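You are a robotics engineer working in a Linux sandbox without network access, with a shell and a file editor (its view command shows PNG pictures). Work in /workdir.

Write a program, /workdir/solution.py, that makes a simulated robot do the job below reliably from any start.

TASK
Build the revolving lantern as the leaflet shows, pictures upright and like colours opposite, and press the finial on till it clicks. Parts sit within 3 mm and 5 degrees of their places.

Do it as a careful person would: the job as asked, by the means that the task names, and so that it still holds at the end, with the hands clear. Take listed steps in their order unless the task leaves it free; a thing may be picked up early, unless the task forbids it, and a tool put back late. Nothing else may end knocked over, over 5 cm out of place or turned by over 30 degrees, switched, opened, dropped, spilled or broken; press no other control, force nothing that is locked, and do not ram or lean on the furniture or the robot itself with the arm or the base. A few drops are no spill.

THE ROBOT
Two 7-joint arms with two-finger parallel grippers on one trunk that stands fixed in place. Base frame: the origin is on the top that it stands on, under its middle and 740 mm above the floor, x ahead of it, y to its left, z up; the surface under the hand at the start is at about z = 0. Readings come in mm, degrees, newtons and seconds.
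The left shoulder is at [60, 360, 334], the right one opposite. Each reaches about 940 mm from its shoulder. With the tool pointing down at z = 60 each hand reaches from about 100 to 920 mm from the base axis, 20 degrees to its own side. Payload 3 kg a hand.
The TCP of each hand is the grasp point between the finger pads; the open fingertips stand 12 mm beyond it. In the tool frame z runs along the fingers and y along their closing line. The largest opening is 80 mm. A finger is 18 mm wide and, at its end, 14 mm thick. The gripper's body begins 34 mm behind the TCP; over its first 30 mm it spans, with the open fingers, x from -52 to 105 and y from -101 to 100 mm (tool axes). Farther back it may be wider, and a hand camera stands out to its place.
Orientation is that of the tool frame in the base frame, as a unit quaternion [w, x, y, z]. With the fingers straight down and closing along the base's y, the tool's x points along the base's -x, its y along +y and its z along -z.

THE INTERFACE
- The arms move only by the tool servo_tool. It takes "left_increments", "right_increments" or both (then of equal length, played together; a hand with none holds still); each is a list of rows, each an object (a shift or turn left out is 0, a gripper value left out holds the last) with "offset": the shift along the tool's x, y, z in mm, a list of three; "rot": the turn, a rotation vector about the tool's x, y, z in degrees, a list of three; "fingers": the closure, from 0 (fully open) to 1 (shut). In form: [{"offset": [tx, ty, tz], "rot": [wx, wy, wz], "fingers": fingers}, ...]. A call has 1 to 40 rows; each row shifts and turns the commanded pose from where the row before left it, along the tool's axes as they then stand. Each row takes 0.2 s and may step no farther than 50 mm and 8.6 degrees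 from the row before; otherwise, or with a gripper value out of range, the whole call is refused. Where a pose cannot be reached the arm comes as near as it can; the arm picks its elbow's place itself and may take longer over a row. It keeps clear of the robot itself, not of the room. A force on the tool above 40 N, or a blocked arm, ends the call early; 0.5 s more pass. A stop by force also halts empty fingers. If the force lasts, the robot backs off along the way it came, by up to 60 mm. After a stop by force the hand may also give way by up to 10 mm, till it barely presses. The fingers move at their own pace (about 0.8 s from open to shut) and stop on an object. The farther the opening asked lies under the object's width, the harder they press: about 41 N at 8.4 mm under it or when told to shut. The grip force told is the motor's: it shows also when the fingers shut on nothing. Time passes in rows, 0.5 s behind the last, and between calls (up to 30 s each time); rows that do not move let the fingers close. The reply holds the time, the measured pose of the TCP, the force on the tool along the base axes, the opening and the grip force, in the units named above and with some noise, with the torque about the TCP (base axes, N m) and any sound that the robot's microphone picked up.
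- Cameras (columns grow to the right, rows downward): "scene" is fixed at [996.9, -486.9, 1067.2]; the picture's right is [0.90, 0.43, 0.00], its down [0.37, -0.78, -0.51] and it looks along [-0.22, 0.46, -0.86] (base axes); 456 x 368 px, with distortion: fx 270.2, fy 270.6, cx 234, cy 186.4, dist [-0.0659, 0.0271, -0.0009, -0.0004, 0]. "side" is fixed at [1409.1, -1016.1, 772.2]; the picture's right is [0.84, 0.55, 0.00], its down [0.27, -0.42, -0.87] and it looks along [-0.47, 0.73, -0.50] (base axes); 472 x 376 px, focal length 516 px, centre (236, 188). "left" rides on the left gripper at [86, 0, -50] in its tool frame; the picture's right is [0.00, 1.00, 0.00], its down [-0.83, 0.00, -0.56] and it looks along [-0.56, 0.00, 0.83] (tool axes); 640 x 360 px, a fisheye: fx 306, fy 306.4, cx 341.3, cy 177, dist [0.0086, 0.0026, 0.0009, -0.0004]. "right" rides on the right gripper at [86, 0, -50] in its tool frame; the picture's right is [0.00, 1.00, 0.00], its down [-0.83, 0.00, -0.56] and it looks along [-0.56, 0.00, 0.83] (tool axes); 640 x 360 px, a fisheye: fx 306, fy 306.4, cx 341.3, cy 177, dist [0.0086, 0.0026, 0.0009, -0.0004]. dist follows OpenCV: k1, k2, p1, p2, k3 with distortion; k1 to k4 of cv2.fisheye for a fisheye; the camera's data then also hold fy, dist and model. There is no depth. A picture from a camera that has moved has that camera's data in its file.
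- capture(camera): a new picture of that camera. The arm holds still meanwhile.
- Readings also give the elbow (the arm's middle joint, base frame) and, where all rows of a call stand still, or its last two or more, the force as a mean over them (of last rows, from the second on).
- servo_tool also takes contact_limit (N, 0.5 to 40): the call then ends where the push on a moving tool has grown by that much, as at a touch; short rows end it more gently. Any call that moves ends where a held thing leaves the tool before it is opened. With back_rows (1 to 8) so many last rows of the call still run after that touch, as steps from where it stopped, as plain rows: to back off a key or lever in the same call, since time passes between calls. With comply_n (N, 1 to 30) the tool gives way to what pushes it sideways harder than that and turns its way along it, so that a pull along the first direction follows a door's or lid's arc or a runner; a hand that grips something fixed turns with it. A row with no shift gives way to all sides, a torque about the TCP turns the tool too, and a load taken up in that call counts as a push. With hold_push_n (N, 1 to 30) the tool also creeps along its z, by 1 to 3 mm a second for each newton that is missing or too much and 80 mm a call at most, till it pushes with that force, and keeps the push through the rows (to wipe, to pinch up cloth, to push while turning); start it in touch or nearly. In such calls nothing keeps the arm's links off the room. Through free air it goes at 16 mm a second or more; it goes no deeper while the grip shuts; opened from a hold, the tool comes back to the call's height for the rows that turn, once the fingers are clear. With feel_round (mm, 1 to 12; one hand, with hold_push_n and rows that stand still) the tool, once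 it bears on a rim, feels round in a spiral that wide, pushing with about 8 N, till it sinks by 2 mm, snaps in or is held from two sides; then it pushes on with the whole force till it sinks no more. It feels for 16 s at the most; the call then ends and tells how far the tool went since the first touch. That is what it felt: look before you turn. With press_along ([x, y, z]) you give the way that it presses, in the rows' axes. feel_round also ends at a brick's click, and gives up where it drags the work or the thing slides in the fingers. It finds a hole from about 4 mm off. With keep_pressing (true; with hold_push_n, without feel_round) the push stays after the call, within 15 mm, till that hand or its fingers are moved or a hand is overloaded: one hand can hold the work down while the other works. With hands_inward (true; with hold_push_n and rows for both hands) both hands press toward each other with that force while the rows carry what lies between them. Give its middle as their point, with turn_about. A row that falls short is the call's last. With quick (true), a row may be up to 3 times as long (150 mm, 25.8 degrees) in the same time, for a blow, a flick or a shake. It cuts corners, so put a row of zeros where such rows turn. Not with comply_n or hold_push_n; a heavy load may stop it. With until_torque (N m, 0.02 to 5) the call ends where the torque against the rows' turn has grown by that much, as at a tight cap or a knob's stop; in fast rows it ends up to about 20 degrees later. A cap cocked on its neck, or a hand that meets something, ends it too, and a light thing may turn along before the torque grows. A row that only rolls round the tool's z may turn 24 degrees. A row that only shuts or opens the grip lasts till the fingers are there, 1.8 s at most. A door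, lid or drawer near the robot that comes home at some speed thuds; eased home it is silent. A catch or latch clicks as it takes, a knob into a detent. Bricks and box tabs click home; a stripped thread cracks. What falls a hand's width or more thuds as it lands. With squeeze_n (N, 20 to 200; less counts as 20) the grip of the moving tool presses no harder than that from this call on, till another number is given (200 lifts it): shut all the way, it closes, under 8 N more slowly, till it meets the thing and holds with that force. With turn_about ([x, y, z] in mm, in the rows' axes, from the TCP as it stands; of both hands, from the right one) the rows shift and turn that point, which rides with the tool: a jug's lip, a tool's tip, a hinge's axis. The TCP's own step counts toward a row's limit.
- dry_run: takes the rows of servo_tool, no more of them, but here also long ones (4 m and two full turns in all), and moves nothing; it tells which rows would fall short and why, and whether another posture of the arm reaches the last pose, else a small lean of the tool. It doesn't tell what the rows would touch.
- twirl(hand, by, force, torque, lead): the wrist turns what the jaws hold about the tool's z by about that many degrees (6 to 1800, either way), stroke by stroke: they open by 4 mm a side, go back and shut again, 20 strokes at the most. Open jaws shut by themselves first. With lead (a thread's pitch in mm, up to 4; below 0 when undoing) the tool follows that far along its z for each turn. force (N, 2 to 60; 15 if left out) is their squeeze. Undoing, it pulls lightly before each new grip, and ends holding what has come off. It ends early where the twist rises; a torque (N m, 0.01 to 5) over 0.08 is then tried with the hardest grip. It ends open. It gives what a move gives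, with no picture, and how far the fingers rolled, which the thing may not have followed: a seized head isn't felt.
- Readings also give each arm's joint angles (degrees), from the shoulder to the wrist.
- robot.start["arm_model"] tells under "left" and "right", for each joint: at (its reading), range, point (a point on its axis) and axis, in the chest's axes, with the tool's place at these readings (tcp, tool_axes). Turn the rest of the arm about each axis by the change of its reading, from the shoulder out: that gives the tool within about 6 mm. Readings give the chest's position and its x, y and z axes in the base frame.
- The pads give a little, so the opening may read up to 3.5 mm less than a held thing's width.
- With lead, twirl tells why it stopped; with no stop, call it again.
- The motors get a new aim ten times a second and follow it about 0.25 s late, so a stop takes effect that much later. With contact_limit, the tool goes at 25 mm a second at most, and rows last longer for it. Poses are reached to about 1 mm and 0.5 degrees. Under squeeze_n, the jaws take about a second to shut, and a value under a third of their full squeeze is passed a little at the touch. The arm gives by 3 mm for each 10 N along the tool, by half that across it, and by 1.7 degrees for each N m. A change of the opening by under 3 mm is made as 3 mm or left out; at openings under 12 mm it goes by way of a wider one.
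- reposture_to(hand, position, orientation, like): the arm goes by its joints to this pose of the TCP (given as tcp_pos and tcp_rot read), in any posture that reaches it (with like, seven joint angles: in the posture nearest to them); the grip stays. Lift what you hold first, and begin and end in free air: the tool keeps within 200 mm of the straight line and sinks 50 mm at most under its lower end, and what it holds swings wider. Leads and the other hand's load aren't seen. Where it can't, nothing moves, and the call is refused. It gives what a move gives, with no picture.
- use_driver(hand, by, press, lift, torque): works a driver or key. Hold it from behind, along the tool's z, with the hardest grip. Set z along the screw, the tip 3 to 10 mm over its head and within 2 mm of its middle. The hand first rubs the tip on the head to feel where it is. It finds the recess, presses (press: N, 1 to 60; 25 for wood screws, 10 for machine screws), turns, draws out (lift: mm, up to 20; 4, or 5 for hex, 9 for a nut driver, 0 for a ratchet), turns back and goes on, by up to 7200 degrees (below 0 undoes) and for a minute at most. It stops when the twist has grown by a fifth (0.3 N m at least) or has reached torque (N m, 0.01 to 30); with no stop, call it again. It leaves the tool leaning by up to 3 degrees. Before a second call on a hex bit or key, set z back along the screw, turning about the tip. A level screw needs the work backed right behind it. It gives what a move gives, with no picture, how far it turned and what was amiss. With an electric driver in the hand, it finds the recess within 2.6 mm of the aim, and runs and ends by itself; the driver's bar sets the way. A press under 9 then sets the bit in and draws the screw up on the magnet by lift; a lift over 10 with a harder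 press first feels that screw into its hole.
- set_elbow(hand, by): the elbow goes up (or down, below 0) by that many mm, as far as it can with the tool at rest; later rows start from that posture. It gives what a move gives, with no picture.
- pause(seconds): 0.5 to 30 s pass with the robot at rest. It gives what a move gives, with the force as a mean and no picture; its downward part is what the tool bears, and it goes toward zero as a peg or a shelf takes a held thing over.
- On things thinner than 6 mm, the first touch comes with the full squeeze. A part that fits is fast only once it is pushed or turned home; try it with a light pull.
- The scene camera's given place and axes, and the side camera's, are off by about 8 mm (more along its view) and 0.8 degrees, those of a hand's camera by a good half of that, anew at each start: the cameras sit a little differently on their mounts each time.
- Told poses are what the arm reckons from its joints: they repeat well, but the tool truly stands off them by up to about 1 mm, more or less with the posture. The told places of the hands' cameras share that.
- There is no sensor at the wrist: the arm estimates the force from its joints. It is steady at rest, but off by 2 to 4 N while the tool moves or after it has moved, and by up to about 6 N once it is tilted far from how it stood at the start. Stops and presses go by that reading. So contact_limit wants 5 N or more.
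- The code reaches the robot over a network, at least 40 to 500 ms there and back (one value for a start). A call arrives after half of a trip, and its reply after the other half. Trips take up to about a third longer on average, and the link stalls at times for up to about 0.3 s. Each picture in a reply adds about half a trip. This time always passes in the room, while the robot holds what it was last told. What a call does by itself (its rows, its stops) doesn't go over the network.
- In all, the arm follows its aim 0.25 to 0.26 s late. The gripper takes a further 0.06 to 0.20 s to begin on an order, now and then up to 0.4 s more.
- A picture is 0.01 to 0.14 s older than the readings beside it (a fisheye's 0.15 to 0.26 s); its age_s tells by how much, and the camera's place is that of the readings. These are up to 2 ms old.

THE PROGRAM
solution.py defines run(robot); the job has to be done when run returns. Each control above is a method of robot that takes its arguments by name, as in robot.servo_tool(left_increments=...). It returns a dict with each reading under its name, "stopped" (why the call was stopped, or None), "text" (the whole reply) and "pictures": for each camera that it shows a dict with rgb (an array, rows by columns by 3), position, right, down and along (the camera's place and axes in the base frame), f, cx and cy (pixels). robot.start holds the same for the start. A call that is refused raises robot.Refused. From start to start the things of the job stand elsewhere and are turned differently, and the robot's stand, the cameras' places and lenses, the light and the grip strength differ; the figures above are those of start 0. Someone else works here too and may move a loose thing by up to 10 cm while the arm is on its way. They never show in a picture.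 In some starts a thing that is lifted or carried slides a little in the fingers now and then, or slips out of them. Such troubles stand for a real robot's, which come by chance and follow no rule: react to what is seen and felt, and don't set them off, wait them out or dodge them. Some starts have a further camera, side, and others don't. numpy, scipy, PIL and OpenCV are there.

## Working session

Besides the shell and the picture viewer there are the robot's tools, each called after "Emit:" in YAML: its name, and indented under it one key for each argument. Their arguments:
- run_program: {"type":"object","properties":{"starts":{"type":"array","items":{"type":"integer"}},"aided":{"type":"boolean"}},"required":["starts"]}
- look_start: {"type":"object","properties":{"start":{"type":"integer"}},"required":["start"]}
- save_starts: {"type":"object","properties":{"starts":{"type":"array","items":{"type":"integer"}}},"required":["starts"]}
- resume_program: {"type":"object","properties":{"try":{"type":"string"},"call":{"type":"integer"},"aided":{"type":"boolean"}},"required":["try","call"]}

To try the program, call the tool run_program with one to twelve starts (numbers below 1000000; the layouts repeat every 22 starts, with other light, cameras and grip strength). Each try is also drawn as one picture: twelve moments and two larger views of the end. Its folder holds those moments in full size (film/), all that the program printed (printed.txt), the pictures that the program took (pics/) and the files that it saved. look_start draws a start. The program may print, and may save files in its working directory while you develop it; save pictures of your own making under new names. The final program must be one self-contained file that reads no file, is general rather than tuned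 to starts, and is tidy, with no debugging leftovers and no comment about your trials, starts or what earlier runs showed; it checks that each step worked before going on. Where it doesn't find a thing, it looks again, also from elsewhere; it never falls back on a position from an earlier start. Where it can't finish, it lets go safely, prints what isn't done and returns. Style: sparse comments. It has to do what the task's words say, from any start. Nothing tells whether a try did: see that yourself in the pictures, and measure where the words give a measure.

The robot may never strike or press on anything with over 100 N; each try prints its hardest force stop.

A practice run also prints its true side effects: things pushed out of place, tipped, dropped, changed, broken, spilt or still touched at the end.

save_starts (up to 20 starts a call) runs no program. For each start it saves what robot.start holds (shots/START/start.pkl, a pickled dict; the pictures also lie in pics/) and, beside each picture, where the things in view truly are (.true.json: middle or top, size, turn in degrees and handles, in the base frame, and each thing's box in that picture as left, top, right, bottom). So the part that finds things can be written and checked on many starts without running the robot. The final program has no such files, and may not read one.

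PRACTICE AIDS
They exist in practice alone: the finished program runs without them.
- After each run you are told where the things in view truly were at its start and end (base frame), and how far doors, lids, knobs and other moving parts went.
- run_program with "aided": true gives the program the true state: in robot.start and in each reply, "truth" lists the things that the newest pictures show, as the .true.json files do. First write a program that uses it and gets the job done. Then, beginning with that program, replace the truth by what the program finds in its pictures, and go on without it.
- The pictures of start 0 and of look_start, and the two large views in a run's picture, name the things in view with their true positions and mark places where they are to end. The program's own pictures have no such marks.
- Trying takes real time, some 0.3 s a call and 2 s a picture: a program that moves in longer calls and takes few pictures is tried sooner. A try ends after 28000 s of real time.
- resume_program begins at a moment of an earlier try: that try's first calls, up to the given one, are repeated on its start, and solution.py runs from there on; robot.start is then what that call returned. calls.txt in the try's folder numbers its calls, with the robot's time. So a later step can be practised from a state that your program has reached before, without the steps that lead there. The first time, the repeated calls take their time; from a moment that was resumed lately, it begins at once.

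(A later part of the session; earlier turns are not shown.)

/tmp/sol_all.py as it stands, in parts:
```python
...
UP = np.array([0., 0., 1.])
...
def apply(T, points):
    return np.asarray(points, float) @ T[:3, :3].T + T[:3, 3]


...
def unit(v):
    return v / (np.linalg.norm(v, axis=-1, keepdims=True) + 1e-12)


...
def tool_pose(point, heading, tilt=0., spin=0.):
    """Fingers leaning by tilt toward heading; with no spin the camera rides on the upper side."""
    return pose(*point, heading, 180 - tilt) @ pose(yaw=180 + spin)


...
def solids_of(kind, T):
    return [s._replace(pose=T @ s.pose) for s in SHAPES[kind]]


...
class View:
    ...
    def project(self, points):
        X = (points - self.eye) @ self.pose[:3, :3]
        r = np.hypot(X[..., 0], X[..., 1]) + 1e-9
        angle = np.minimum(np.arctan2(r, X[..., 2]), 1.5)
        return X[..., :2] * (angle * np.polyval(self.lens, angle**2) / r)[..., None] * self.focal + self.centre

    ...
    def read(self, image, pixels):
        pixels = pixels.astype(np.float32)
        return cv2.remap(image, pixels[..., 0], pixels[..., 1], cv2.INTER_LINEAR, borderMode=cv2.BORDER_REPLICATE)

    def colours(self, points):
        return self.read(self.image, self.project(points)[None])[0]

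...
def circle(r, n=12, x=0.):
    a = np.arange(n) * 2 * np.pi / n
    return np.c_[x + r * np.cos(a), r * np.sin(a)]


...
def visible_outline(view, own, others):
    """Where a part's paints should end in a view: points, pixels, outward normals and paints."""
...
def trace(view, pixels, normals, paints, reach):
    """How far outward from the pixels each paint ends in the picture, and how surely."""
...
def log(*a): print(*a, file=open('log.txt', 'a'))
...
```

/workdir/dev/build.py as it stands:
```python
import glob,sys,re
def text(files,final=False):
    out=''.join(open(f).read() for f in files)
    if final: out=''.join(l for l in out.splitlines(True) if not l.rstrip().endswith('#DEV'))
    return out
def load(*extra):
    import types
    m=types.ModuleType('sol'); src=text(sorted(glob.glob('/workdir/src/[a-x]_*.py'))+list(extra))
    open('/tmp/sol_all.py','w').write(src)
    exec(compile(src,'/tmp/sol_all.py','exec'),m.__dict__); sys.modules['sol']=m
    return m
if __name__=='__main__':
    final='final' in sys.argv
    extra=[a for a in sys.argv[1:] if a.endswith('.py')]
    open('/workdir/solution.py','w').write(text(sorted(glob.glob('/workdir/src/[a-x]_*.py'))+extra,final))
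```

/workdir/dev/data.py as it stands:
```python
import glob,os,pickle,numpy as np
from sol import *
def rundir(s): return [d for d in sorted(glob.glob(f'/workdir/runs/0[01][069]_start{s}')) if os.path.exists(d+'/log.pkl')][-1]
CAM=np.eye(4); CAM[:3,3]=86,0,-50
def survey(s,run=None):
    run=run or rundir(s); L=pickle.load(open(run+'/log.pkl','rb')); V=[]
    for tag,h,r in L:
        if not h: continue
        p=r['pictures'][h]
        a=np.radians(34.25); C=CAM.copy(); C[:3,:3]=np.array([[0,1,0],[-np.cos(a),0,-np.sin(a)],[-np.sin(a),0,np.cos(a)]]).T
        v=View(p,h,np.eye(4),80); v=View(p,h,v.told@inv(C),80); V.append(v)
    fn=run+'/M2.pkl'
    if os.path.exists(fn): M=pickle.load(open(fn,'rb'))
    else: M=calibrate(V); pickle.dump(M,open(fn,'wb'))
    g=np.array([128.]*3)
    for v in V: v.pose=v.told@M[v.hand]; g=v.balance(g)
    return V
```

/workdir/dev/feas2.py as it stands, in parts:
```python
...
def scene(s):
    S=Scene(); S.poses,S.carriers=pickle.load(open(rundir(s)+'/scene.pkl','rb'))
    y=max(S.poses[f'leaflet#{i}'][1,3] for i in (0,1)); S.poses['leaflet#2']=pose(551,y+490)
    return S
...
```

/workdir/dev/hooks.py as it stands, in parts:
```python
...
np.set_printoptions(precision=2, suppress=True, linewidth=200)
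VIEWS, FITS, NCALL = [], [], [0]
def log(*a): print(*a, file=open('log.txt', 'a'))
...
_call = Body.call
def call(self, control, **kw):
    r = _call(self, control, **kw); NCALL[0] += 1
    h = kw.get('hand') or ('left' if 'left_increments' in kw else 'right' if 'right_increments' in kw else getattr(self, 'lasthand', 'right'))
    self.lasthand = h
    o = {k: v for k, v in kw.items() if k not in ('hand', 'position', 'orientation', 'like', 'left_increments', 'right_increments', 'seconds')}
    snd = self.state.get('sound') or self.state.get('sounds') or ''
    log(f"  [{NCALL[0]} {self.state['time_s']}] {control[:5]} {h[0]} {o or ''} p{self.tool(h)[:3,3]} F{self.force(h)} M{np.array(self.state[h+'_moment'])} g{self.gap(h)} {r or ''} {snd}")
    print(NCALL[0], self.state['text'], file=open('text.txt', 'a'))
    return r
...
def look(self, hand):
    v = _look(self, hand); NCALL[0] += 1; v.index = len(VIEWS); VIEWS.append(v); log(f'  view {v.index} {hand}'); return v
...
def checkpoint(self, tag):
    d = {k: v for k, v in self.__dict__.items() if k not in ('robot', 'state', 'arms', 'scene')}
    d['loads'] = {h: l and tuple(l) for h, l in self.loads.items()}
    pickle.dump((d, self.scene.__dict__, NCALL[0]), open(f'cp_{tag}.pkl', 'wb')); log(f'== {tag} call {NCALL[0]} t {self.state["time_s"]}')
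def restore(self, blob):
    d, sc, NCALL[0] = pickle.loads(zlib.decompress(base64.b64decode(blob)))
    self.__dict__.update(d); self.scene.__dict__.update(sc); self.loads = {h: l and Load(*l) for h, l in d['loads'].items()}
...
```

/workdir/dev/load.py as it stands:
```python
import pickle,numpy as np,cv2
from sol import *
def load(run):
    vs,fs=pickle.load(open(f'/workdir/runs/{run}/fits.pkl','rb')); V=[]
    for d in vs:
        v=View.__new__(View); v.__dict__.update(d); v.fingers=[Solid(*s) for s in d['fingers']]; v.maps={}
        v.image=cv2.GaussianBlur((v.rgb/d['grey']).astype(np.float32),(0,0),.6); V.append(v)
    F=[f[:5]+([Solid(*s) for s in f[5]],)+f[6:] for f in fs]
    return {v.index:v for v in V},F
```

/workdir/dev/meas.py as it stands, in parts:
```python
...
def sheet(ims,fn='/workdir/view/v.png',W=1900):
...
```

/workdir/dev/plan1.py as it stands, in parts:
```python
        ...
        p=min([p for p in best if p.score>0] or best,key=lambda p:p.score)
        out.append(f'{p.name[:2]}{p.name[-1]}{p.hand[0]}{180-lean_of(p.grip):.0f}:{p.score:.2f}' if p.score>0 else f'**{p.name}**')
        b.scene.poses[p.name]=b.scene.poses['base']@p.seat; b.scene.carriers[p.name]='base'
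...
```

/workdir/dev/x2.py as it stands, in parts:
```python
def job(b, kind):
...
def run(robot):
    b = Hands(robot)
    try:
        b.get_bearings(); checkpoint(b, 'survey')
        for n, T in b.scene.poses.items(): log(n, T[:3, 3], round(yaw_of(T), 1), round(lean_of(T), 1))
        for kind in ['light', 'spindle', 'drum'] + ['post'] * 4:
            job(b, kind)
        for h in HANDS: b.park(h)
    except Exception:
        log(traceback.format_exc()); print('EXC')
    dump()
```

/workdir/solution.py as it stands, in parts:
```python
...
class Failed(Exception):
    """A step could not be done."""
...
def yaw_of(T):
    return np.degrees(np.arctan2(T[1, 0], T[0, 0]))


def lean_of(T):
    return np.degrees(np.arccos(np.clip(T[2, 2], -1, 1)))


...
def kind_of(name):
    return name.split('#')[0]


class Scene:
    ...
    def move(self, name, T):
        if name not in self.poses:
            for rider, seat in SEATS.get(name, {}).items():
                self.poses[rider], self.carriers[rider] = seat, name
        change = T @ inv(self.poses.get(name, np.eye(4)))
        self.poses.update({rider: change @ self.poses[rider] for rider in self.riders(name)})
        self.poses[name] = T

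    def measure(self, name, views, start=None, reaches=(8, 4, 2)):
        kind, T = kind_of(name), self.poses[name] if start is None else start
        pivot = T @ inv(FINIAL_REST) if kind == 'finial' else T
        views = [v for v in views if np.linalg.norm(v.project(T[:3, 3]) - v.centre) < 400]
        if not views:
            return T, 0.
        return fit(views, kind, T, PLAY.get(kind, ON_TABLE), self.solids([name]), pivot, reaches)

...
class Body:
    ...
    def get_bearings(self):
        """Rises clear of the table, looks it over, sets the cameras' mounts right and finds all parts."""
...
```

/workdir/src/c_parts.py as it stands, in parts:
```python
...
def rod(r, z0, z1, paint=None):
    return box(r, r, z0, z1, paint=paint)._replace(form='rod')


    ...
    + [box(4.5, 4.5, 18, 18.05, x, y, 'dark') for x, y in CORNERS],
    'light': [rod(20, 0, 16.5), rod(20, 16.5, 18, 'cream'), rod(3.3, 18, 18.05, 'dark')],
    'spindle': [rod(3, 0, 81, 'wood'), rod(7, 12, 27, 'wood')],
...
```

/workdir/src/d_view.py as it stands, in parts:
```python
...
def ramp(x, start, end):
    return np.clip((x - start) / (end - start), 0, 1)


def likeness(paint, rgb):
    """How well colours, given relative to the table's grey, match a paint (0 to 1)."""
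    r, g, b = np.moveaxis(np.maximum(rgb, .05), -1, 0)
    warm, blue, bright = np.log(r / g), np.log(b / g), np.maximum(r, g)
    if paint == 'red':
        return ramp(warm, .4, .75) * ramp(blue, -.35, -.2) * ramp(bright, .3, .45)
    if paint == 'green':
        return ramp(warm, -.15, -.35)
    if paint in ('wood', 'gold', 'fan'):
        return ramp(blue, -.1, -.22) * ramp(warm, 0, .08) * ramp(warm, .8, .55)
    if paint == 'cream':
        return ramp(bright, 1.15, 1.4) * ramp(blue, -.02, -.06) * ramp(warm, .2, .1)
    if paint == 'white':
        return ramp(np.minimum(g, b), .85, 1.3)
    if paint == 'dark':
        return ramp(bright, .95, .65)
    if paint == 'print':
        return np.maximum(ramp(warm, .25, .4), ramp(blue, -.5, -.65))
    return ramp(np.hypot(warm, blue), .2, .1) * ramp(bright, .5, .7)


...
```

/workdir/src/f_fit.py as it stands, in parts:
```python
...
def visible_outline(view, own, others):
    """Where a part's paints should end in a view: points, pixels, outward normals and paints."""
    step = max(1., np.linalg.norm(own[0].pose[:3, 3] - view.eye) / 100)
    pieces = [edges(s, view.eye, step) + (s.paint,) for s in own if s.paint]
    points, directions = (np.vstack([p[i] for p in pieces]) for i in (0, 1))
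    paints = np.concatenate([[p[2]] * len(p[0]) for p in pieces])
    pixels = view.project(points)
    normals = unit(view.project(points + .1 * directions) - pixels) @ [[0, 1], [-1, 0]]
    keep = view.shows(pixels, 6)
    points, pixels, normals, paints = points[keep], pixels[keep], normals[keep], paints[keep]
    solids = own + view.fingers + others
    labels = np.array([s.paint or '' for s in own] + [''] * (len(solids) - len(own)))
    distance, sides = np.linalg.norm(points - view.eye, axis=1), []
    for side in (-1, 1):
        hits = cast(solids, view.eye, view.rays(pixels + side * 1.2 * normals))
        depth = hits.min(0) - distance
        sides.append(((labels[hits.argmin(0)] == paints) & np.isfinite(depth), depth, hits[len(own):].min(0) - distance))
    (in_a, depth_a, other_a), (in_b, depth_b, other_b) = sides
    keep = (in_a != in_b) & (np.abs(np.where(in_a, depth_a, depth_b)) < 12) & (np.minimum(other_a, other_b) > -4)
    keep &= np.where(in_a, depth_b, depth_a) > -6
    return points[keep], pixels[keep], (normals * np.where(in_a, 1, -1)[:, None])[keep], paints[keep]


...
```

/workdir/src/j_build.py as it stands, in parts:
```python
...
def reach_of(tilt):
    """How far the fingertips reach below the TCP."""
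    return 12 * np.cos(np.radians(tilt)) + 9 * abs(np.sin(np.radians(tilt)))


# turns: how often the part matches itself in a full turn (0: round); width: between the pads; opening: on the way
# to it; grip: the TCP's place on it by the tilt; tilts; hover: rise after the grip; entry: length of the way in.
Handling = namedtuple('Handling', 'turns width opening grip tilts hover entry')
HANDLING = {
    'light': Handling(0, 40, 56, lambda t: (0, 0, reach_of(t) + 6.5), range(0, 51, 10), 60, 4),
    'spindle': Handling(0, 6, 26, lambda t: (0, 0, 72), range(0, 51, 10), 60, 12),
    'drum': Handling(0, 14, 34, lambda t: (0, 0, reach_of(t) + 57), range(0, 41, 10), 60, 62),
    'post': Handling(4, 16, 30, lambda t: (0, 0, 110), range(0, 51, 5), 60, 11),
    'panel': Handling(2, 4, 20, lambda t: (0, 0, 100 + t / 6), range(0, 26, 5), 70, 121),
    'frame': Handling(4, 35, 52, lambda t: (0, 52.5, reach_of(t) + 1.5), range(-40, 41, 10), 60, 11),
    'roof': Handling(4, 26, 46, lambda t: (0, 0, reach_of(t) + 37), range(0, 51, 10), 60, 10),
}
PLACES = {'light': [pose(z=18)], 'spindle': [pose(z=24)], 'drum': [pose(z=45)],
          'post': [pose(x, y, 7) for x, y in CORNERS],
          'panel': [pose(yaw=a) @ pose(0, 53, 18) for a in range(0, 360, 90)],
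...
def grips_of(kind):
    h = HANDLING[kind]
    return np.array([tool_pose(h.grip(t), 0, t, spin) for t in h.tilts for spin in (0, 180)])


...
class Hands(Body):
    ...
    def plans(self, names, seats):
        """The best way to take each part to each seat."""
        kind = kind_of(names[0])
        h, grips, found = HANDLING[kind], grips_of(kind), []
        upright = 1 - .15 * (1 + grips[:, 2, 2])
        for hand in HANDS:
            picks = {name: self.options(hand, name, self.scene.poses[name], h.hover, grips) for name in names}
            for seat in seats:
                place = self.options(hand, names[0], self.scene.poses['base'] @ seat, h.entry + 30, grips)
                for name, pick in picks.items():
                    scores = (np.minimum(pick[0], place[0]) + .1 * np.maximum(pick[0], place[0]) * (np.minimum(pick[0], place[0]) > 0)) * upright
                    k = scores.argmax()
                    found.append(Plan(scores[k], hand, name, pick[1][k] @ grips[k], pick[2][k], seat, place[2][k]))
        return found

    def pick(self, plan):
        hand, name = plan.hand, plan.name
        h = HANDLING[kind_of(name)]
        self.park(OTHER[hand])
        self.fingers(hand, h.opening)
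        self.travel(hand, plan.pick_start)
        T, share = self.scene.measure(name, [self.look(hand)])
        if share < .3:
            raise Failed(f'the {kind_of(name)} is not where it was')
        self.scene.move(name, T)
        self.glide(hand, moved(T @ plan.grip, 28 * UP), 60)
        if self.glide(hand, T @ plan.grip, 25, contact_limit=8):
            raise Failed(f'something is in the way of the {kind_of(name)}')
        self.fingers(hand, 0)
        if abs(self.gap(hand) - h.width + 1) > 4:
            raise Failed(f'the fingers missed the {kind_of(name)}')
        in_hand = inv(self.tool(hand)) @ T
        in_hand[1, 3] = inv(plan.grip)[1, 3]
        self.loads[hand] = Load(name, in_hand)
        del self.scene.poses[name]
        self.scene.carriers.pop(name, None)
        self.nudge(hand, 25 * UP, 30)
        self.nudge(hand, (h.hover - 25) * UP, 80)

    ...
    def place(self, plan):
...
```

```bash
cd /workdir; python - <<'E'
s=open('src/j_build.py').read()
a=s.index("# turns: how often"); b=s.index("PLACES = ")
s=s[:a]+'''# turns: how often the part matches itself in a full turn (0: round); width: between the pads; opening: on the way
# to it; tips: height of the fingertips on it; aside: of the grip from its axis; hover: rise after the grip;
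# entry: length of the way into its seat.
Handling = namedtuple('Handling', 'turns width opening tips aside tilts hover entry')
HANDLING = {
    'light': Handling(0, 40, 56, 6.5, 0, range(-50, 51, 10), 60, 4),
    'spindle': Handling(0, 6, 26, 60, 0, range(-50, 51, 10), 60, 12),
    'drum': Handling(0, 14, 34, 57, 0, range(-40, 41, 10), 60, 62),
    'post': Handling(4, 16, 30, 98, 0, range(-50, 51, 5), 60, 11),
    'panel': Handling(2, 4, 20, 88, 0, range(-25, 26, 5), 70, 121),
    'frame': Handling(4, 35, 52, 1.5, 52.5, range(-40, 41, 10), 60, 11),
    'roof': Handling(4, 26, 46, 37, 0, range(-50, 51, 10), 60, 10),
}
'''+s[b:]
s=s.replace('''    return np.array([tool_pose(h.grip(t), 0, t, spin) for t in h.tilts for spin in (0, 180)])''','''    return np.array([tool_pose((0, y, h.tips + reach_of(t)), 0, t) for t in h.tilts for y in {-h.aside, h.aside}])''')
s=s.replace('''        upright = 1 - .15 * (1 + grips[:, 2, 2])''','''        # A camera that leans over the fingers sees less of what they hold.
        upright = np.exp(-(grips[:, 0, 2] / np.where(grips[:, 0, 2] > 0, .6, 1.1))**2)''')
s=s.replace('''scores = (np.minimum(pick[0], place[0]) + .1 * np.maximum(pick[0], place[0]) * (np.minimum(pick[0], place[0]) > 0)) * upright''','''scores = np.maximum(pick[0], 0) * np.maximum(place[0], 0) * upright''')
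open('src/j_build.py','w').write(s)
E
cd dev; sed -i 's/{180-lean_of(p.grip):.0f}/{np.degrees(np.arcsin((inv(p.grip)[0,2])))*1:.0f}/' plan1.py; python plan1.py $(seq 0 2 21) > /tmp/a.txt & python plan1.py $(seq 1 2 21) > /tmp/b.txt; wait; sort -n /tmp/a.txt /tmp/b.txt
```

```text
0 litl-20:0.45 spel10:0.66 drmr0:0.89 po2l5:0.73 po3l-5:0.77 po0l-10:0.78 po1l-10:0.79 pa1l5:0.84 pa0l0:0.85 **panel#2** **panel#3** frer0:0.87 rofr0:0.89 6s
1 litr-10:0.85 sper-30:0.64 drml-20:0.78 po0l-35:0.49 po1l-30:0.40 po3l-10:0.25 po2l-10:0.76 pa1l-20:0.78 pa2l-5:0.86 pa3l5:0.70 **panel#0** frer0:0.87 rofr-10:0.83 5s
2 litr-20:0.44 sper-30:0.67 drml-30:0.40 po0r-25:0.65 po1r-35:0.42 po2r-50:0.13 po3l30:0.39 pa0l-15:0.68 pa1l-15:0.80 pa2l-5:0.82 pa3l5:0.79 frer0:0.87 rofr0:0.87 5s
3 litr-10:0.84 spel10:0.66 drml-10:0.50 po0l5:0.72 po1l10:0.66 po2l-25:0.51 po3l-10:0.76 pa3l-10:0.42 pa2l-10:0.80 pa1l5:0.63 **panel#0** frer0:0.90 rofr-10:0.81 7s
4 litr-20:0.62 sper-30:0.65 drml-30:0.60 po3l-5:0.69 po2l-5:0.72 po1l-10:0.67 po0l5:0.74 pa0l5:0.82 pa1l0:0.84 pa2l0:0.65 **panel#3** frer0:0.89 rofr0:0.90 5s
5 litl20:0.39 sper-30:0.68 drml10:0.63 po0r-30:0.65 po3l-5:0.77 po2l-5:0.75 po1l5:0.77 pa2l-25:0.70 pa1l-20:0.75 pa0l-10:0.75 pa3l-20:0.54 frer0:0.92 rofr0:0.91 6s
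6 litl40:0.12 spel20:0.62 drml0:0.78 po0l-15:0.60 po1l5:0.48 po2l-50:0.03 po3l-10:0.76 pa2l0:0.86 pa1l0:0.86 pa0l-5:0.60 pa3l5:0.55 frer0:0.91 rofr0:0.90 6s
7 **light** sper-30:0.62 drmr-40:0.43 po0r-50:0.32 **post#1** **post#2** po3l-5:0.60 pa2l-5:0.76 pa1l0:0.85 pa3l5:0.83 **panel#0** frer0:0.89 rofr0:0.82 6s
8 litl0:0.82 spel20:0.64 drml-20:0.81 po0l-35:0.45 po1l-50:0.18 **post#2** po3l-5:0.72 pa3l0:0.85 pa2l0:0.85 pa1l0:0.44 **panel#0** frer0:0.88 rofr-10:0.86 5s
9 **light** sper-30:0.68 drml-40:0.53 po0l10:0.67 po1l-20:0.56 po2l-40:0.35 po3l-10:0.75 pa0l-20:0.77 pa1l-5:0.84 pa2l-5:0.63 **panel#3** frer0:0.89 rofr0:0.87 6s
10 litl0:0.57 sper-30:0.68 drml-10:0.77 po0r-35:0.57 po1r-50:0.22 **post#2** po3l-5:0.73 pa2l0:0.85 pa3l0:0.83 pa1l-5:0.80 **panel#0** frer0:0.89 rofr0:0.91 5s
11 **light** spel10:0.67 drml20:0.54 po2l-10:0.76 po3l0:0.79 po0l5:0.78 po1l-10:0.80 pa0l-20:0.76 pa1l0:0.86 pa2l0:0.78 **panel#3** frer0:0.91 rofr0:0.87 5s
12 litl10:0.58 spel10:0.66 drmr-20:0.79 po0l5:0.75 po1l-5:0.67 po2l-10:0.53 po3l-10:0.76 pa1l0:0.85 pa0l0:0.85 pa2l-10:0.82 **panel#3** frer0:0.91 rofr0:0.92 6s
13 litl10:0.21 sper-30:0.64 drml-30:0.64 po0r-30:0.62 po1r-45:0.34 **post#2** po3l-10:0.72 pa0l-10:0.77 pa1l-10:0.80 pa2l-15:0.75 **panel#3** frer0:0.88 rofr-10:0.82 6s
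14 **light** sper-30:0.69 drml-20:0.51 po0r-30:0.67 po1l-15:0.55 po2l-50:0.34 po3l-10:0.74 pa0l-25:0.71 pa1l0:0.84 pa2l-15:0.45 **panel#3** frer0:0.90 rofr0:0.87 5s
15 litl20:0.15 sper10:0.69 drml-30:0.60 po0r-15:0.75 po1r-25:0.63 po2r-40:0.55 po3l-10:0.75 pa0l-25:0.62 pa1l-10:0.83 pa2l0:0.83 pa3l-15:0.21 frer0:0.90 rofr0:0.86 6s
16 litl10:0.50 spel10:0.67 drml-30:0.60 po0l10:0.63 po1l10:0.44 po2l45:0.10 po3l-10:0.75 pa1l5:0.83 pa0l0:0.85 pa2l0:0.74 **panel#3** frer0:0.91 rofr0:0.91 6s
17 litl30:0.18 spel10:0.67 drml20:0.50 po2l-10:0.79 po3l-10:0.78 po0l-10:0.79 po1l-10:0.79 pa1l0:0.85 pa0l0:0.85 pa2l-10:0.76 **panel#3** frer0:0.90 rofr0:0.86 6s
18 litl30:0.07 spel10:0.65 drml-40:0.43 po0l10:0.69 po1l-5:0.67 po2l-5:0.59 po3l-10:0.75 pa1l-20:0.76 pa0l-5:0.84 pa2l-10:0.81 **panel#3** frer0:0.88 rofr0:0.86 6s
19 **light** spel10:0.68 drml-10:0.84 po0l-25:0.59 po1l-10:0.57 po2l-40:0.19 po3l-10:0.75 pa2l-25:0.27 pa1l-10:0.83 pa0l-15:0.77 **panel#3** frer-20:0.67 rofl-10:0.81 4s
20 **light** sper-30:0.68 drml-30:0.50 po3l-20:0.66 po2l-5:0.78 po1l-10:0.79 po0l-15:0.75 pa0l-25:0.60 pa1l-10:0.84 pa2l-5:0.66 **panel#3** frer0:0.88 rofr-10:0.86 6s
21 litl30:0.28 sper-30:0.69 drml20:0.08 po0l-20:0.59 po1l-5:0.55 po2l-50:0.13 po3l-10:0.75 pa1l-20:0.77 pa0l-10:0.82 pa2l-5:0.80 **panel#3** frer0:0.89 rofr-10:0.87 6s
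```

```bash
cd /workdir; python dev/build.py dev/hooks.py dev/x2.py
```

```text
(no output)
```

Emit:
run_program:
  starts: [5]

```text
start 5: the program ran to its end; ended at 143 s after 71 calls; force stops 0; side effects: none; picture: runs/012_start5/film.png
truly, at the start (base frame, mm): lantern base middle [715.0, -62.0, 11.0], turned 99.0 degrees; lantern light middle [836.0, 76.0, 9.0], turned -2.0 degrees; spindle middle [734.0, 82.0, 47.0], turned 84.0 degrees; paper drum middle [853.0, 189.0, 36.0], turned 49.0 degrees; grooved post middle [738.0, 122.0, 73.0], turned 84.0 degrees; grooved post middle [742.0, 162.0, 73.0], turned 84.0 degrees; grooved post middle [746.0, 202.0, 73.0], turned 84.0 degrees; grooved post middle [750.0, 242.0, 73.0], turned 84.0 degrees; yellow lantern panel middle [846.0, 363.0, 63.0], turned 80.0 degrees; pink lantern panel middle [813.0, 369.0, 63.0], turned 80.0 degrees; yellow lantern panel middle [776.0, 376.0, 63.0], turned 80.0 degrees; pink lantern panel middle [738.0, 382.0, 63.0], turned 80.0 degrees; top frame middle [800.0, -457.0, 18.0], turned 33.0 degrees; lantern roof middle [821.0, -245.0, 31.0], turned 123.0 degrees; finial middle [854.0, -28.0, 9.0], turned -72.0 degrees; lantern leaflet middle [545.0, -424.0, 133.0], turned 89.0 degrees
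truly, at the end (base frame, mm): lantern base middle [715.0, -62.0, 11.0], turned 99.0 degrees; lantern light middle [715.0, -61.0, 27.0], turned -40.0 degrees; spindle middle [734.0, 82.0, 47.0], turned 84.0 degrees; paper drum middle [853.0, 189.0, 36.0], turned 49.0 degrees; grooved post middle [738.0, 122.0, 73.0], turned 84.0 degrees; grooved post middle [742.0, 162.0, 73.0], turned 84.0 degrees; grooved post middle [746.0, 202.0, 73.0], turned 84.0 degrees; grooved post middle [750.0, 242.0, 73.0], turned 84.0 degrees; yellow lantern panel middle [846.0, 363.0, 63.0], turned 80.0 degrees; pink lantern panel middle [813.0, 369.0, 63.0], turned 80.0 degrees; yellow lantern panel middle [776.0, 376.0, 63.0], turned 80.0 degrees; pink lantern panel middle [738.0, 382.0, 63.0], turned 80.0 degrees; top frame middle [800.0, -457.0, 18.0], turned 33.0 degrees; lantern roof middle [821.0, -245.0, 31.0], turned 123.0 degrees; finial middle [854.0, -28.0, 9.0], turned -72.0 degrees; post stand middle [742.0, 162.0, 9.0], turned 84.0 degrees
EXC
```

```bash
cd /workdir; sed -n '/== survey/,$p' runs/012_start5/log.txt | cut -c1-230
```

```text
== survey call 41 t 75.9
leaflet#0 [ 545.7  -424.24    0.  ] -0.8 0.0
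leaflet#1 [558.21 330.47  -0.  ] 179.9 0.0
base [715.18 -61.84  -0.  ] 9.1 0.0
frame [ 799.96 -457.5    12.04] 33.1 0.1
roof [ 821.13 -244.73   -0.  ] 33.2 0.0
spindle [734.06  82.65   6.  ] 84.3 0.6
post#0 [738.05 122.44   7.  ] 84.4 0.1
post#1 [741.98 162.23   7.  ] 84.4 0.1
post#2 [745.91 201.99   7.  ] 84.3 0.4
post#3 [749.88 241.86   7.  ] 84.3 0.2
post stand [741.99 162.24  -0.  ] 84.3 0.0
panel#0 [845.87 364.4    8.  ] 79.8 1.4
panel#1 [809.78 370.58   8.  ] 79.6 2.3
panel#2 [773.76 376.47   8.  ] 79.6 1.5
panel#3 [738.65 382.83   8.  ] 79.7 0.3
panel stand [791.83 372.3   -0.  ] 79.8 0.0
drum [852.96 189.6   -0.  ] 0.0 0.0
light [836.01  76.43  -0.  ] -0.0 0.0
finial [849.08 -12.51  13.59] 109.0 109.0
PLANS [('light', 'left', np.float64(0.42))] 0.4
JOB light left 0.42120552118807925 grip [   0.      0.     20.85 -173.26  -22.81  -30.55] tilt 20.0 seat [ 0.  0. 18.]
  [42 100.5] servo l  p[790.1 430.2 339.7] F[-0.9  1.7 -0.3] M[-0.19 -0.13  0.07] g56.1  
  [43 102.8] repos l  p[836.2  76.5  80.4] F[-0.6  3.2  0. ] M[-0.27  0.07 -0.04] g56.1  
  [44 104.1] pause l  p[835.9  76.5  80.9] F[-0.2  3.6  0.1] M[-0.32  0.11 -0.08] g56.1  
  view 12 left
  fit 0 light v[12] share 0.98 d[ 0.22  0.13 -0.    0.   -0.   -0.  ] at [836.23  76.55  -0.  ] yaw -0.0 lean 0.0
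  [46 106.1] servo l  p[836.5  76.4  48.7] F[-0.3  1.1  0.7] M[-0.08  0.    0.04] g56.1  
  [47 108.2] servo l {'contact_limit': 8} p[836.2  77.   21.2] F[-0.5  0.8  0.9] M[-0.09  0.    0.02] g56.1  
  [48 109.4] servo l  p[836.   76.7  21.2] F[-0.4  1.1  0. ] M[-0.12 -0.02  0.  ] g37.0  
  [49 111.3] servo l  p[836.   76.1  46.2] F[-0.1  0.5 -1.4] M[-0.09 -0.07  0.03] g37.0  
  [50 112.8] servo l  p[836.   76.9  81. ] F[ 0.4  0.6 -1.1] M[-0.04  0.07  0.  ] g37.0  
== held_light call 50 t 112.8
  [51 114.0] repos l  p[827.5  25.  144.5] F[-0.2  1.1 -0.9] M[-0.04 -0.06  0.02] g37.0  
  [52 115.8] repos l  p[715.  -61.5  73.3] F[-0.7  1.3 -0.7] M[-0.09  0.01 -0.01] g37.0  
  [53 117.1] pause l  p[715.  -61.6  73. ] F[-0.9  1.2 -0.9] M[-0.08 -0.01 -0.01] g37.0  
  view 13 left
  fit 1 light v[13] share 0.41 d[ 1.91 -0.17 -0.79  0.01 -3.7   0.  ] at [715.35 -61.54  53.23] yaw -35.8 lean 3.8
  fit 2 base v[13] share 0.99 d[-0.25  0.55 -0.77 -0.09  0.06  0.05] at [714.85 -61.34  -0.77] yaw 9.1 lean 0.1
  [55 119.3] servo l  p[713.4 -61.   47.6] F[-0.7  0.8  0.6] M[ 0.01 -0.01  0.01] g37.0  
  [56 120.6] pause l  p[713.6 -60.8  47.8] F[-0.7  0.9  0.5] M[ 0.   -0.02  0.01] g37.0  
  view 14 left
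  fit 3 light v[14] share 0.57 d[-2.49  0.09  1.31  0.    3.71  0.  ] at [714.7  -61.03  26.04] yaw -35.8 lean 3.6
  fit 4 base v[14] share 0.97 d[ 0.05 -0.03 -0.   -0.03  0.07 -0.01] at [714.9  -61.36  -0.78] yaw 9.1 lean 0.2
  [58 122.2] servo l  p[714.9 -61.6  45.8] F[-1.4  1.7 -1.3] M[-0.12 -0.16  0.  ] g37.0  
  [59 124.2] servo l {'contact_limit': 6} p[715.2 -62.3  39.5] F[-0.8  1.3  1.3] M[-0.02 -0.06  0.  ] g36.7 stopped in row 5 (left hand): the force on the tool changed by as much as was asked; the commanded pose now lies on the ro
   SHORT light 0.49062805753156624 [ 0.03 -0.75]
  [60 125.5] pause l  p[715.2 -62.2  39.5] F[-0.8  1.4  1.1] M[-0.02 -0.05  0.  ] g36.7  
  view 15 left
  fit 5 light v[15] share 0.59 d[-0.5   0.4   0.18 -0.01  0.36 -0.01] at [714.65 -62.16  17.37] yaw -35.9 lean 0.4
  fit 6 base v[15] share 0.97 d[-0.37 -0.   -0.12  0.03 -0.   -0.02] at [714.53 -61.42  -0.89] yaw 9.1 lean 0.2
  [62 127.5] servo l  p[714.9 -61.9  39.6] F[-1.3  1.6  0.2] M[-0.02 -0.1   0.05] g55.9  
  [63 129.4] servo l  p[715.5 -62.1  89.4] F[-0.8  1.9  0.1] M[-0.17 -0.03 -0.01] g55.9  
  [64 130.7] pause l  p[715.6 -62.1  89.2] F[-0.8  1.9  0.2] M[-0.17 -0.03 -0.01] g55.9  
  view 16 left
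  fit 7 light v[16] share 0.93 d[-0.29  0.88  0.    0.   -0.   -0.  ] at [714.84 -60.5   17.1 ] yaw -35.8 lean 0.2
== light call 65 t 130.7
PLANS [('spindle', 'right', np.float64(0.68))] 0.6
JOB spindle right 0.6800177936499213 grip [  0.     0.    74.89 -19.6  148.89   5.25] tilt 30.0 seat [ 0.  0. 24.]
  [66 134.3] repos l  p[672.7 272.7 343.2] F[-0.1  0.3 -0.1] M[-0.04 -0.03 -0.04] g55.9  
  [67 136.1] repos l  p[519.4 470.2 439.8] F[-0.3 -0.3 -0.6] M[0.06 0.   0.02] g55.9  
  [68 137.8] servo r  p[ 520.5 -470.2  439.6] F[ 0.3  0.  -0.1] M[ 0.    0.02 -0.07] g26.4  
  [69 141.1] repos r  p[733.4  83.7 140.7] F[0.  0.4 0.1] M[ 0.    0.   -0.07] g26.4  
  [70 142.4] pause r  p[733.6  83.3 140.9] F[0.1 0.4 0.2] M[ 0.    0.   -0.06] g26.4  
  view 17 right
  fit 8 spindle v[17] share 0.17 d[-0.01 -0.07 -0.    0.57  0.02 -0.  ] at [734.13  82.63   6.  ] yaw 84.3 lean 0.3
Traceback (most recent call last):
  File "solution.py", line 1156, in run
    job(b, kind)
    ~~~^^^^^^^^^
  File "solution.py", line 1147, in job
    b.pick(p); checkpoint(b, 'held_' + p.name.replace('#', '')); b.place(p); checkpoint(b, p.name.replace('#', ''))
    ~~~~~~^^^
  File "solution.py", line 1042, in pick
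    raise Failed(f'the {kind_of(name)} is not where it was')
<run_path>.Failed: the spindle is not where it was
```

```bash
cd /workdir; grep -A3 '^59 ' runs/012_start5/text.txt | head; grep 'stopped in' runs/012_start5/log.txt | cut -c100-; cat > dev/fv.py <<'E'
import build,sys
build.load()
from load import *
from meas import sheet
def draw(v,kind,T,others,scale=3,pad=30,reach=3,full=False,raw=False):
    im=cv2.resize(v.rgb[:,:,::-1],None,fx=scale,fy=scale,interpolation=cv2.INTER_CUBIC)
    P,px,n,pa=visible_outline(v,solids_of(kind,T),others)
    if len(P) and not raw:
        off,sure=trace(v,px,n,pa,reach)
        for p,o,s in zip(px,off,sure):
            c=(0,255,0) if s>.4 and abs(o)<1 else (0,255,255) if s>.4 else (255,0,255)
            cv2.circle(im,tuple(np.rint(((p+.5)*scale-.5)*4).astype(int)),4,c,-1,cv2.LINE_AA,2)
    if not full:
        if not len(P): px=v.project(T[:3,3])[None]
        a=np.maximum(px.min(0)-pad,0)*scale; b=(px.max(0)+pad)*scale
        im=im[int(a[1]):int(b[1]),int(a[0]):int(b[0])]
    return np.ascontiguousarray(im[::-1,::-1])
if __name__=='__main__':
    V,F=load(sys.argv[1]); ims=[]; scale=3
    for a in sys.argv[2:]:
        if a[0]=='x': scale=float(a[1:]); continue
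        if a[0]=='v': im=np.ascontiguousarray(cv2.resize(V[int(a[1:])].rgb[::-1,::-1,::-1],None,fx=scale,fy=scale,interpolation=cv2.INTER_CUBIC))
        else:
            f=F[int(a.rstrip('r'))]; im=draw(V[f[0][-1]],f[1],f[3],f[5],scale,raw=a[-1]=='r')
        cv2.putText(im,a,(3,14),0,.5,(255,0,0),2); ims.append(im)
    sheet(ims,W=1600)
E
cd dev; python fv.py 012_start5 0 1 3 5 7 8 8r
```

```text
59 time_s: 124.2
left_tcp_pos: [715.2, -62.3, 39.5]
left_tcp_rot: [0.028, 0.968, -0.18, 0.171]
left_ft_force: [-0.8, 1.3, 1.3]
 ] g36.7 stopped in row 5 (left hand): the force on the tool changed by as much as was asked; the commanded pose now lies on the row's line, as far along as the tool got 
```

View /workdir/view/v.png

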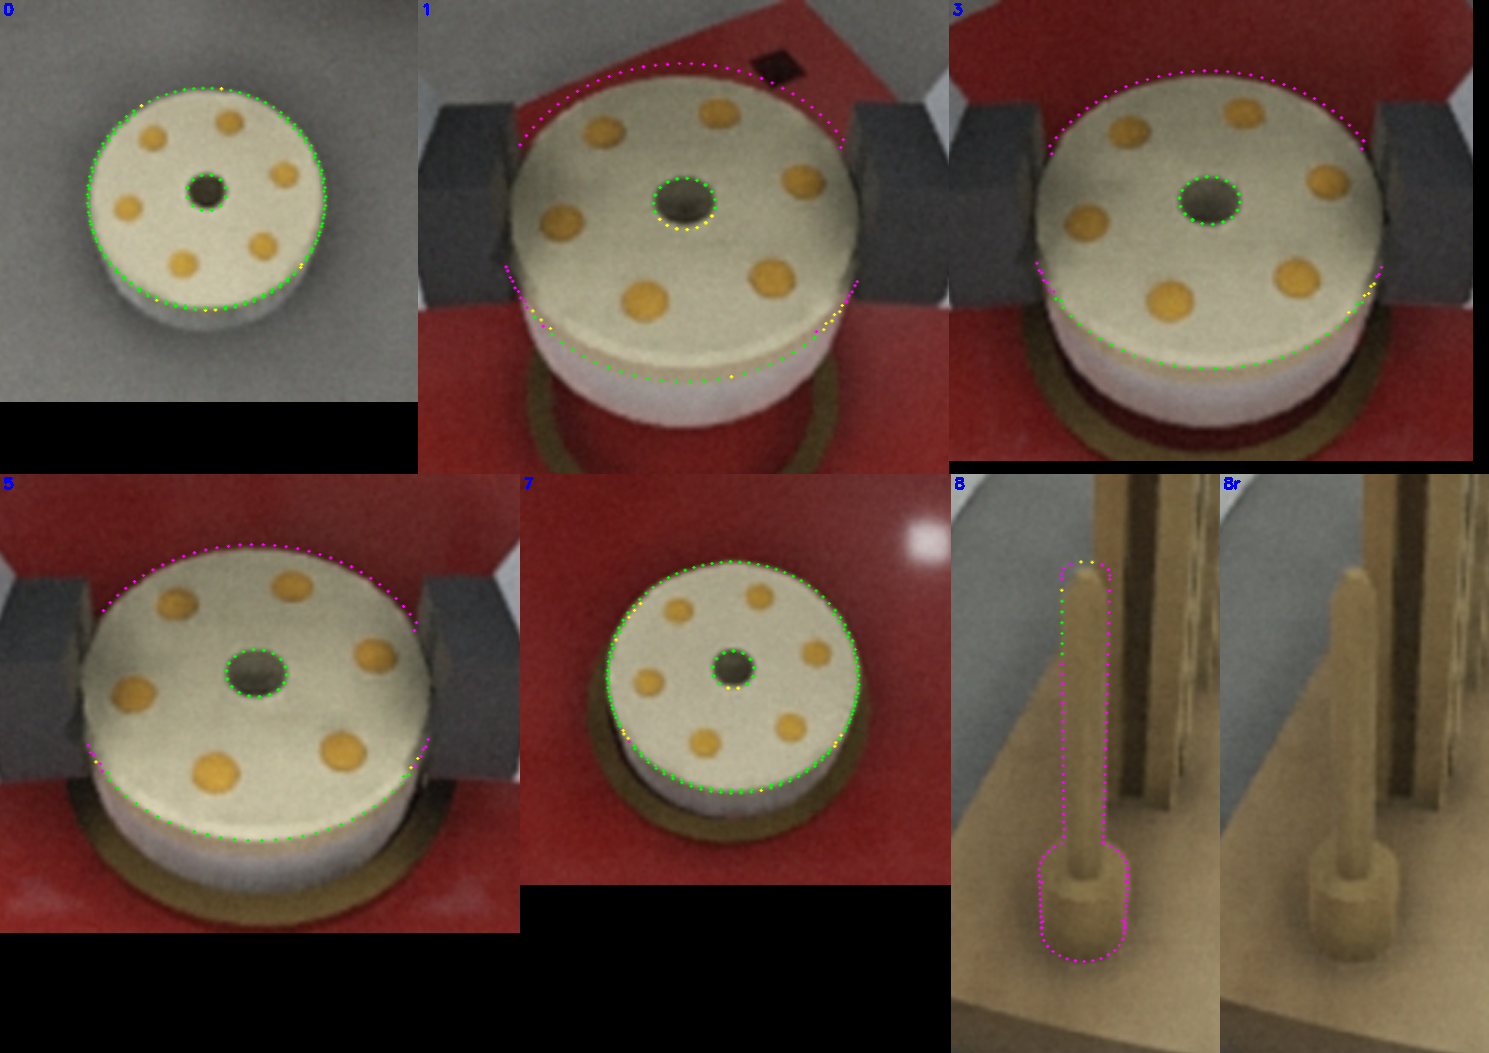

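```bash
cd /workdir/dev; python - <<'E'
import build; build.load()
from load import *
np.set_printoptions(precision=2,suppress=True)
V,F=load('012_start5')
for i in (0,3,7):
    f=F[i]; v=V[f[0][0]]; T=f[3]
    P=apply(T,np.c_[circle(18,8),np.full(8,18)]); c=v.colours(P)
    print(i,np.c_[np.log(c[:,0]/c[:,1]),np.log(c[:,2]/c[:,1]),c[:,:2].max(1)].T)
    d=unit((v.eye-T[:3,3])*[1,1,0]); P=np.array([T[:3,3]+20*d+z*UP for z in (1,3,6,10,14,16,17)]); c=v.colours(P)
    print(' side',np.c_[np.log(c[:,0]/c[:,1]),np.log(c[:,2]/c[:,1]),c[:,:2].max(1)].T)
E
python fv.py 012_start5 x1.25 v13 v14 v16 v17
```

```text
0 [[ 0.03  0.03  0.03  0.03  0.04  0.03  0.03  0.03]
 [-0.1  -0.12 -0.12 -0.13 -0.12 -0.12 -0.12 -0.11]
 [ 1.77  1.71  1.7   1.59  1.6   1.59  1.67  1.73]]
 side [[ 0.01  0.   -0.01 -0.02  0.02  0.03  0.04]
 [ 0.   -0.    0.   -0.01 -0.07 -0.11 -0.12]
 [ 0.8   0.89  0.98  1.01  1.06  1.15  1.22]]
3 [[ 0.03  0.03  0.03  0.05  0.06  0.04  0.03  0.03]
 [-0.12 -0.13 -0.16 -0.13 -0.14 -0.15 -0.14 -0.14]
 [ 1.5   1.46  0.9   0.97  1.01  0.97  0.78  1.25]]
 side [[ 0.81  0.24  0.13  0.09  0.06  0.07  0.09]
 [-0.04  0.01 -0.01  0.    0.01 -0.05 -0.11]
 [ 0.43  0.86  1.11  1.14  1.23  1.25  1.25]]
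7 [[ 0.03  0.02  0.02  0.02  0.04  0.03  0.01  0.02]
 [-0.12 -0.12 -0.13 -0.13 -0.13 -0.13 -0.14 -0.12]
 [ 1.69  1.64  1.57  1.52  1.57  1.54  1.57  1.61]]
 side [[ 0.26  0.25  0.15  0.06  0.07  0.07  0.07]
 [-0.28 -0.15 -0.04 -0.03 -0.1  -0.13 -0.13]
 [ 0.68  0.72  0.8   0.9   0.97  1.09  1.23]]
```

View /workdir/view/v.png

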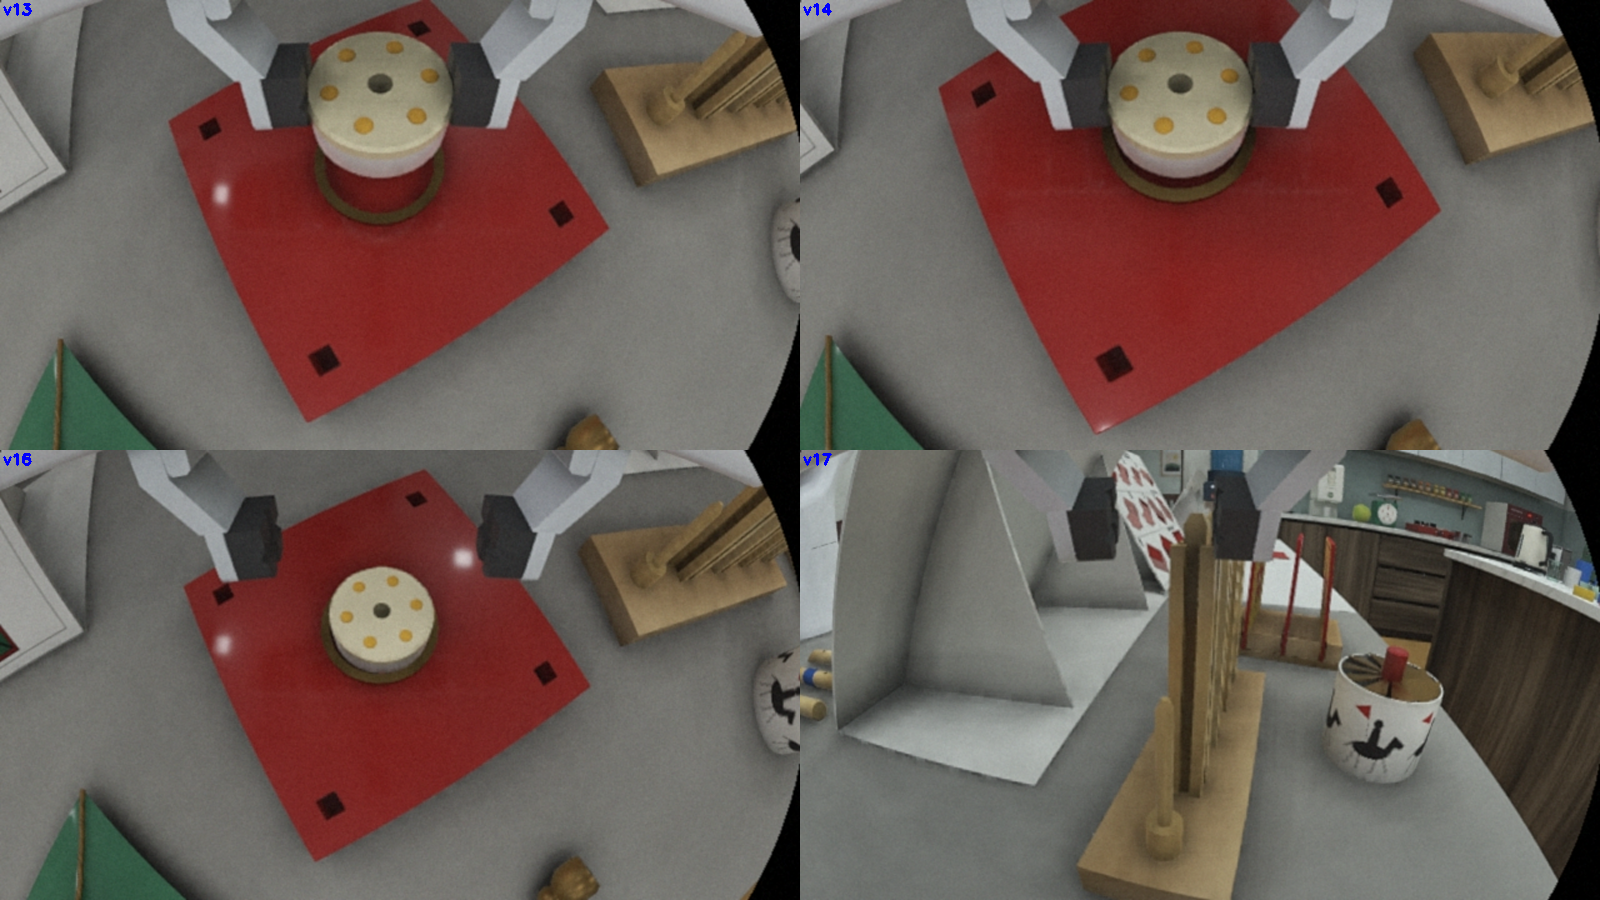

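```bash
cd /workdir; python - <<'E'
import re
def sub(f,a,b,n=1):
    s=open(f).read(); assert a in s,(f,a); open(f,'w').write(s.replace(a,b) if n==0 else s.replace(a,b,n))
sub('src/c_parts.py',"rod(20, 16.5, 18, 'cream')","rod(20, 16.5, 18, 'ivory')")
sub('src/d_view.py',"""    if paint == 'white':""","""    if paint == 'ivory':
        return ramp(blue, -.04, -.09) * ramp(warm, .18, .11) * ramp(bright, .5, .7)
    if paint == 'white':""")
sub('src/f_fit.py',"""    labels = np.array([s.paint or '' for s in own] + [''] * (len(solids) - len(own)))""","""    labels = np.array([s.paint or '' for s in solids])""")
sub('src/j_build.py',"""        T, share = self.scene.measure(name, [self.look(hand)])
        if share < .3:
            raise Failed(f'the {kind_of(name)} is not where it was')
        self.scene.move(name, T)
""","""        view, whole = self.look(hand), self.scene.carriers.get(name, name)
        T, share = self.scene.measure(whole, [view])
        if share < .3:
            raise Failed(f'the {kind_of(whole)} is not where it was')
        self.scene.move(whole, T)
        if whole != name:
            self.scene.move(name, self.scene.measure(name, [view], reaches=(5, 2))[0])
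        T = self.scene.poses[name]
""")
sub('dev/hooks.py',"""r = _call(self, control, **kw); NCALL[0] += 1""","""r = _call(self, control, **kw); NCALL[0] += 1; LAST[0] = NCALL[0]""")
sub('dev/hooks.py',"VIEWS, FITS, NCALL = [], [], [0]","VIEWS, FITS, NCALL, LAST = [], [], [0], [0]")
sub('dev/hooks.py',"""self.scene.__dict__, NCALL[0]), open(f'cp_{tag}.pkl', 'wb')); log(f'== {tag} call {NCALL[0]}""","""self.scene.__dict__, LAST[0]), open(f'cp_{tag}.pkl', 'wb')); log(f'== {tag} call {LAST[0]}""")
sub('dev/hooks.py',"""{r or ''} {snd}")""","""{(r or '')[:75]} {snd}")""")
E
cat > dev/sub.py <<'E'
def sub(f,a,b,n=1):
    f='/workdir/'+f; s=open(f).read(); assert a in s,(f,a); open(f,'w').write(s.replace(a,b) if n==0 else s.replace(a,b,n))
E
cat > dev/res.py <<'E'
# usage: res.py RUN TAG xfile [call]  -> solution.py that restores the checkpoint
import sys,pickle,zlib,base64,build,glob
run,tag,x=sys.argv[1:4]
d,sc,n=pickle.load(open(f'/workdir/runs/{run}/cp_{tag}.pkl','rb'))
if len(sys.argv)>4: n=int(sys.argv[4])
blob=base64.b64encode(zlib.compress(pickle.dumps((d,sc,n)))).decode()
open('/workdir/solution.py','w').write(build.text(sorted(glob.glob('/workdir/src/[a-x]_*.py'))+['/workdir/dev/hooks.py','/workdir/dev/'+x])+f'\nBLOB = {blob!r}\n')
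print('try',run,'call',n)
E
python - <<'E'
s=open('/workdir/dev/x2.py').read()
s=s.replace("""        b.get_bearings(); checkpoint(b, 'survey')
        for n, T in b.scene.poses.items(): log(n, T[:3, 3], round(yaw_of(T), 1), round(lean_of(T), 1))
        for kind in ['light', 'spindle', 'drum'] + ['post'] * 4:
            job(b, kind)
""","""        if 'BLOB' in globals(): restore(b, BLOB)
        else: b.get_bearings(); checkpoint(b, 'survey')
        for kind in KINDS:
            while any(kind_of(n) == kind and b.scene.carriers.get(n) != 'base' for n in b.scene.poses): job(b, kind)
""")+"\nKINDS = ['light', 'spindle', 'drum', 'post']\n"
open('/workdir/dev/x2.py','w').write(s)
E
python dev/res.py 012_start5 light x2.py 64
```

```text
try 012_start5 call 64
```

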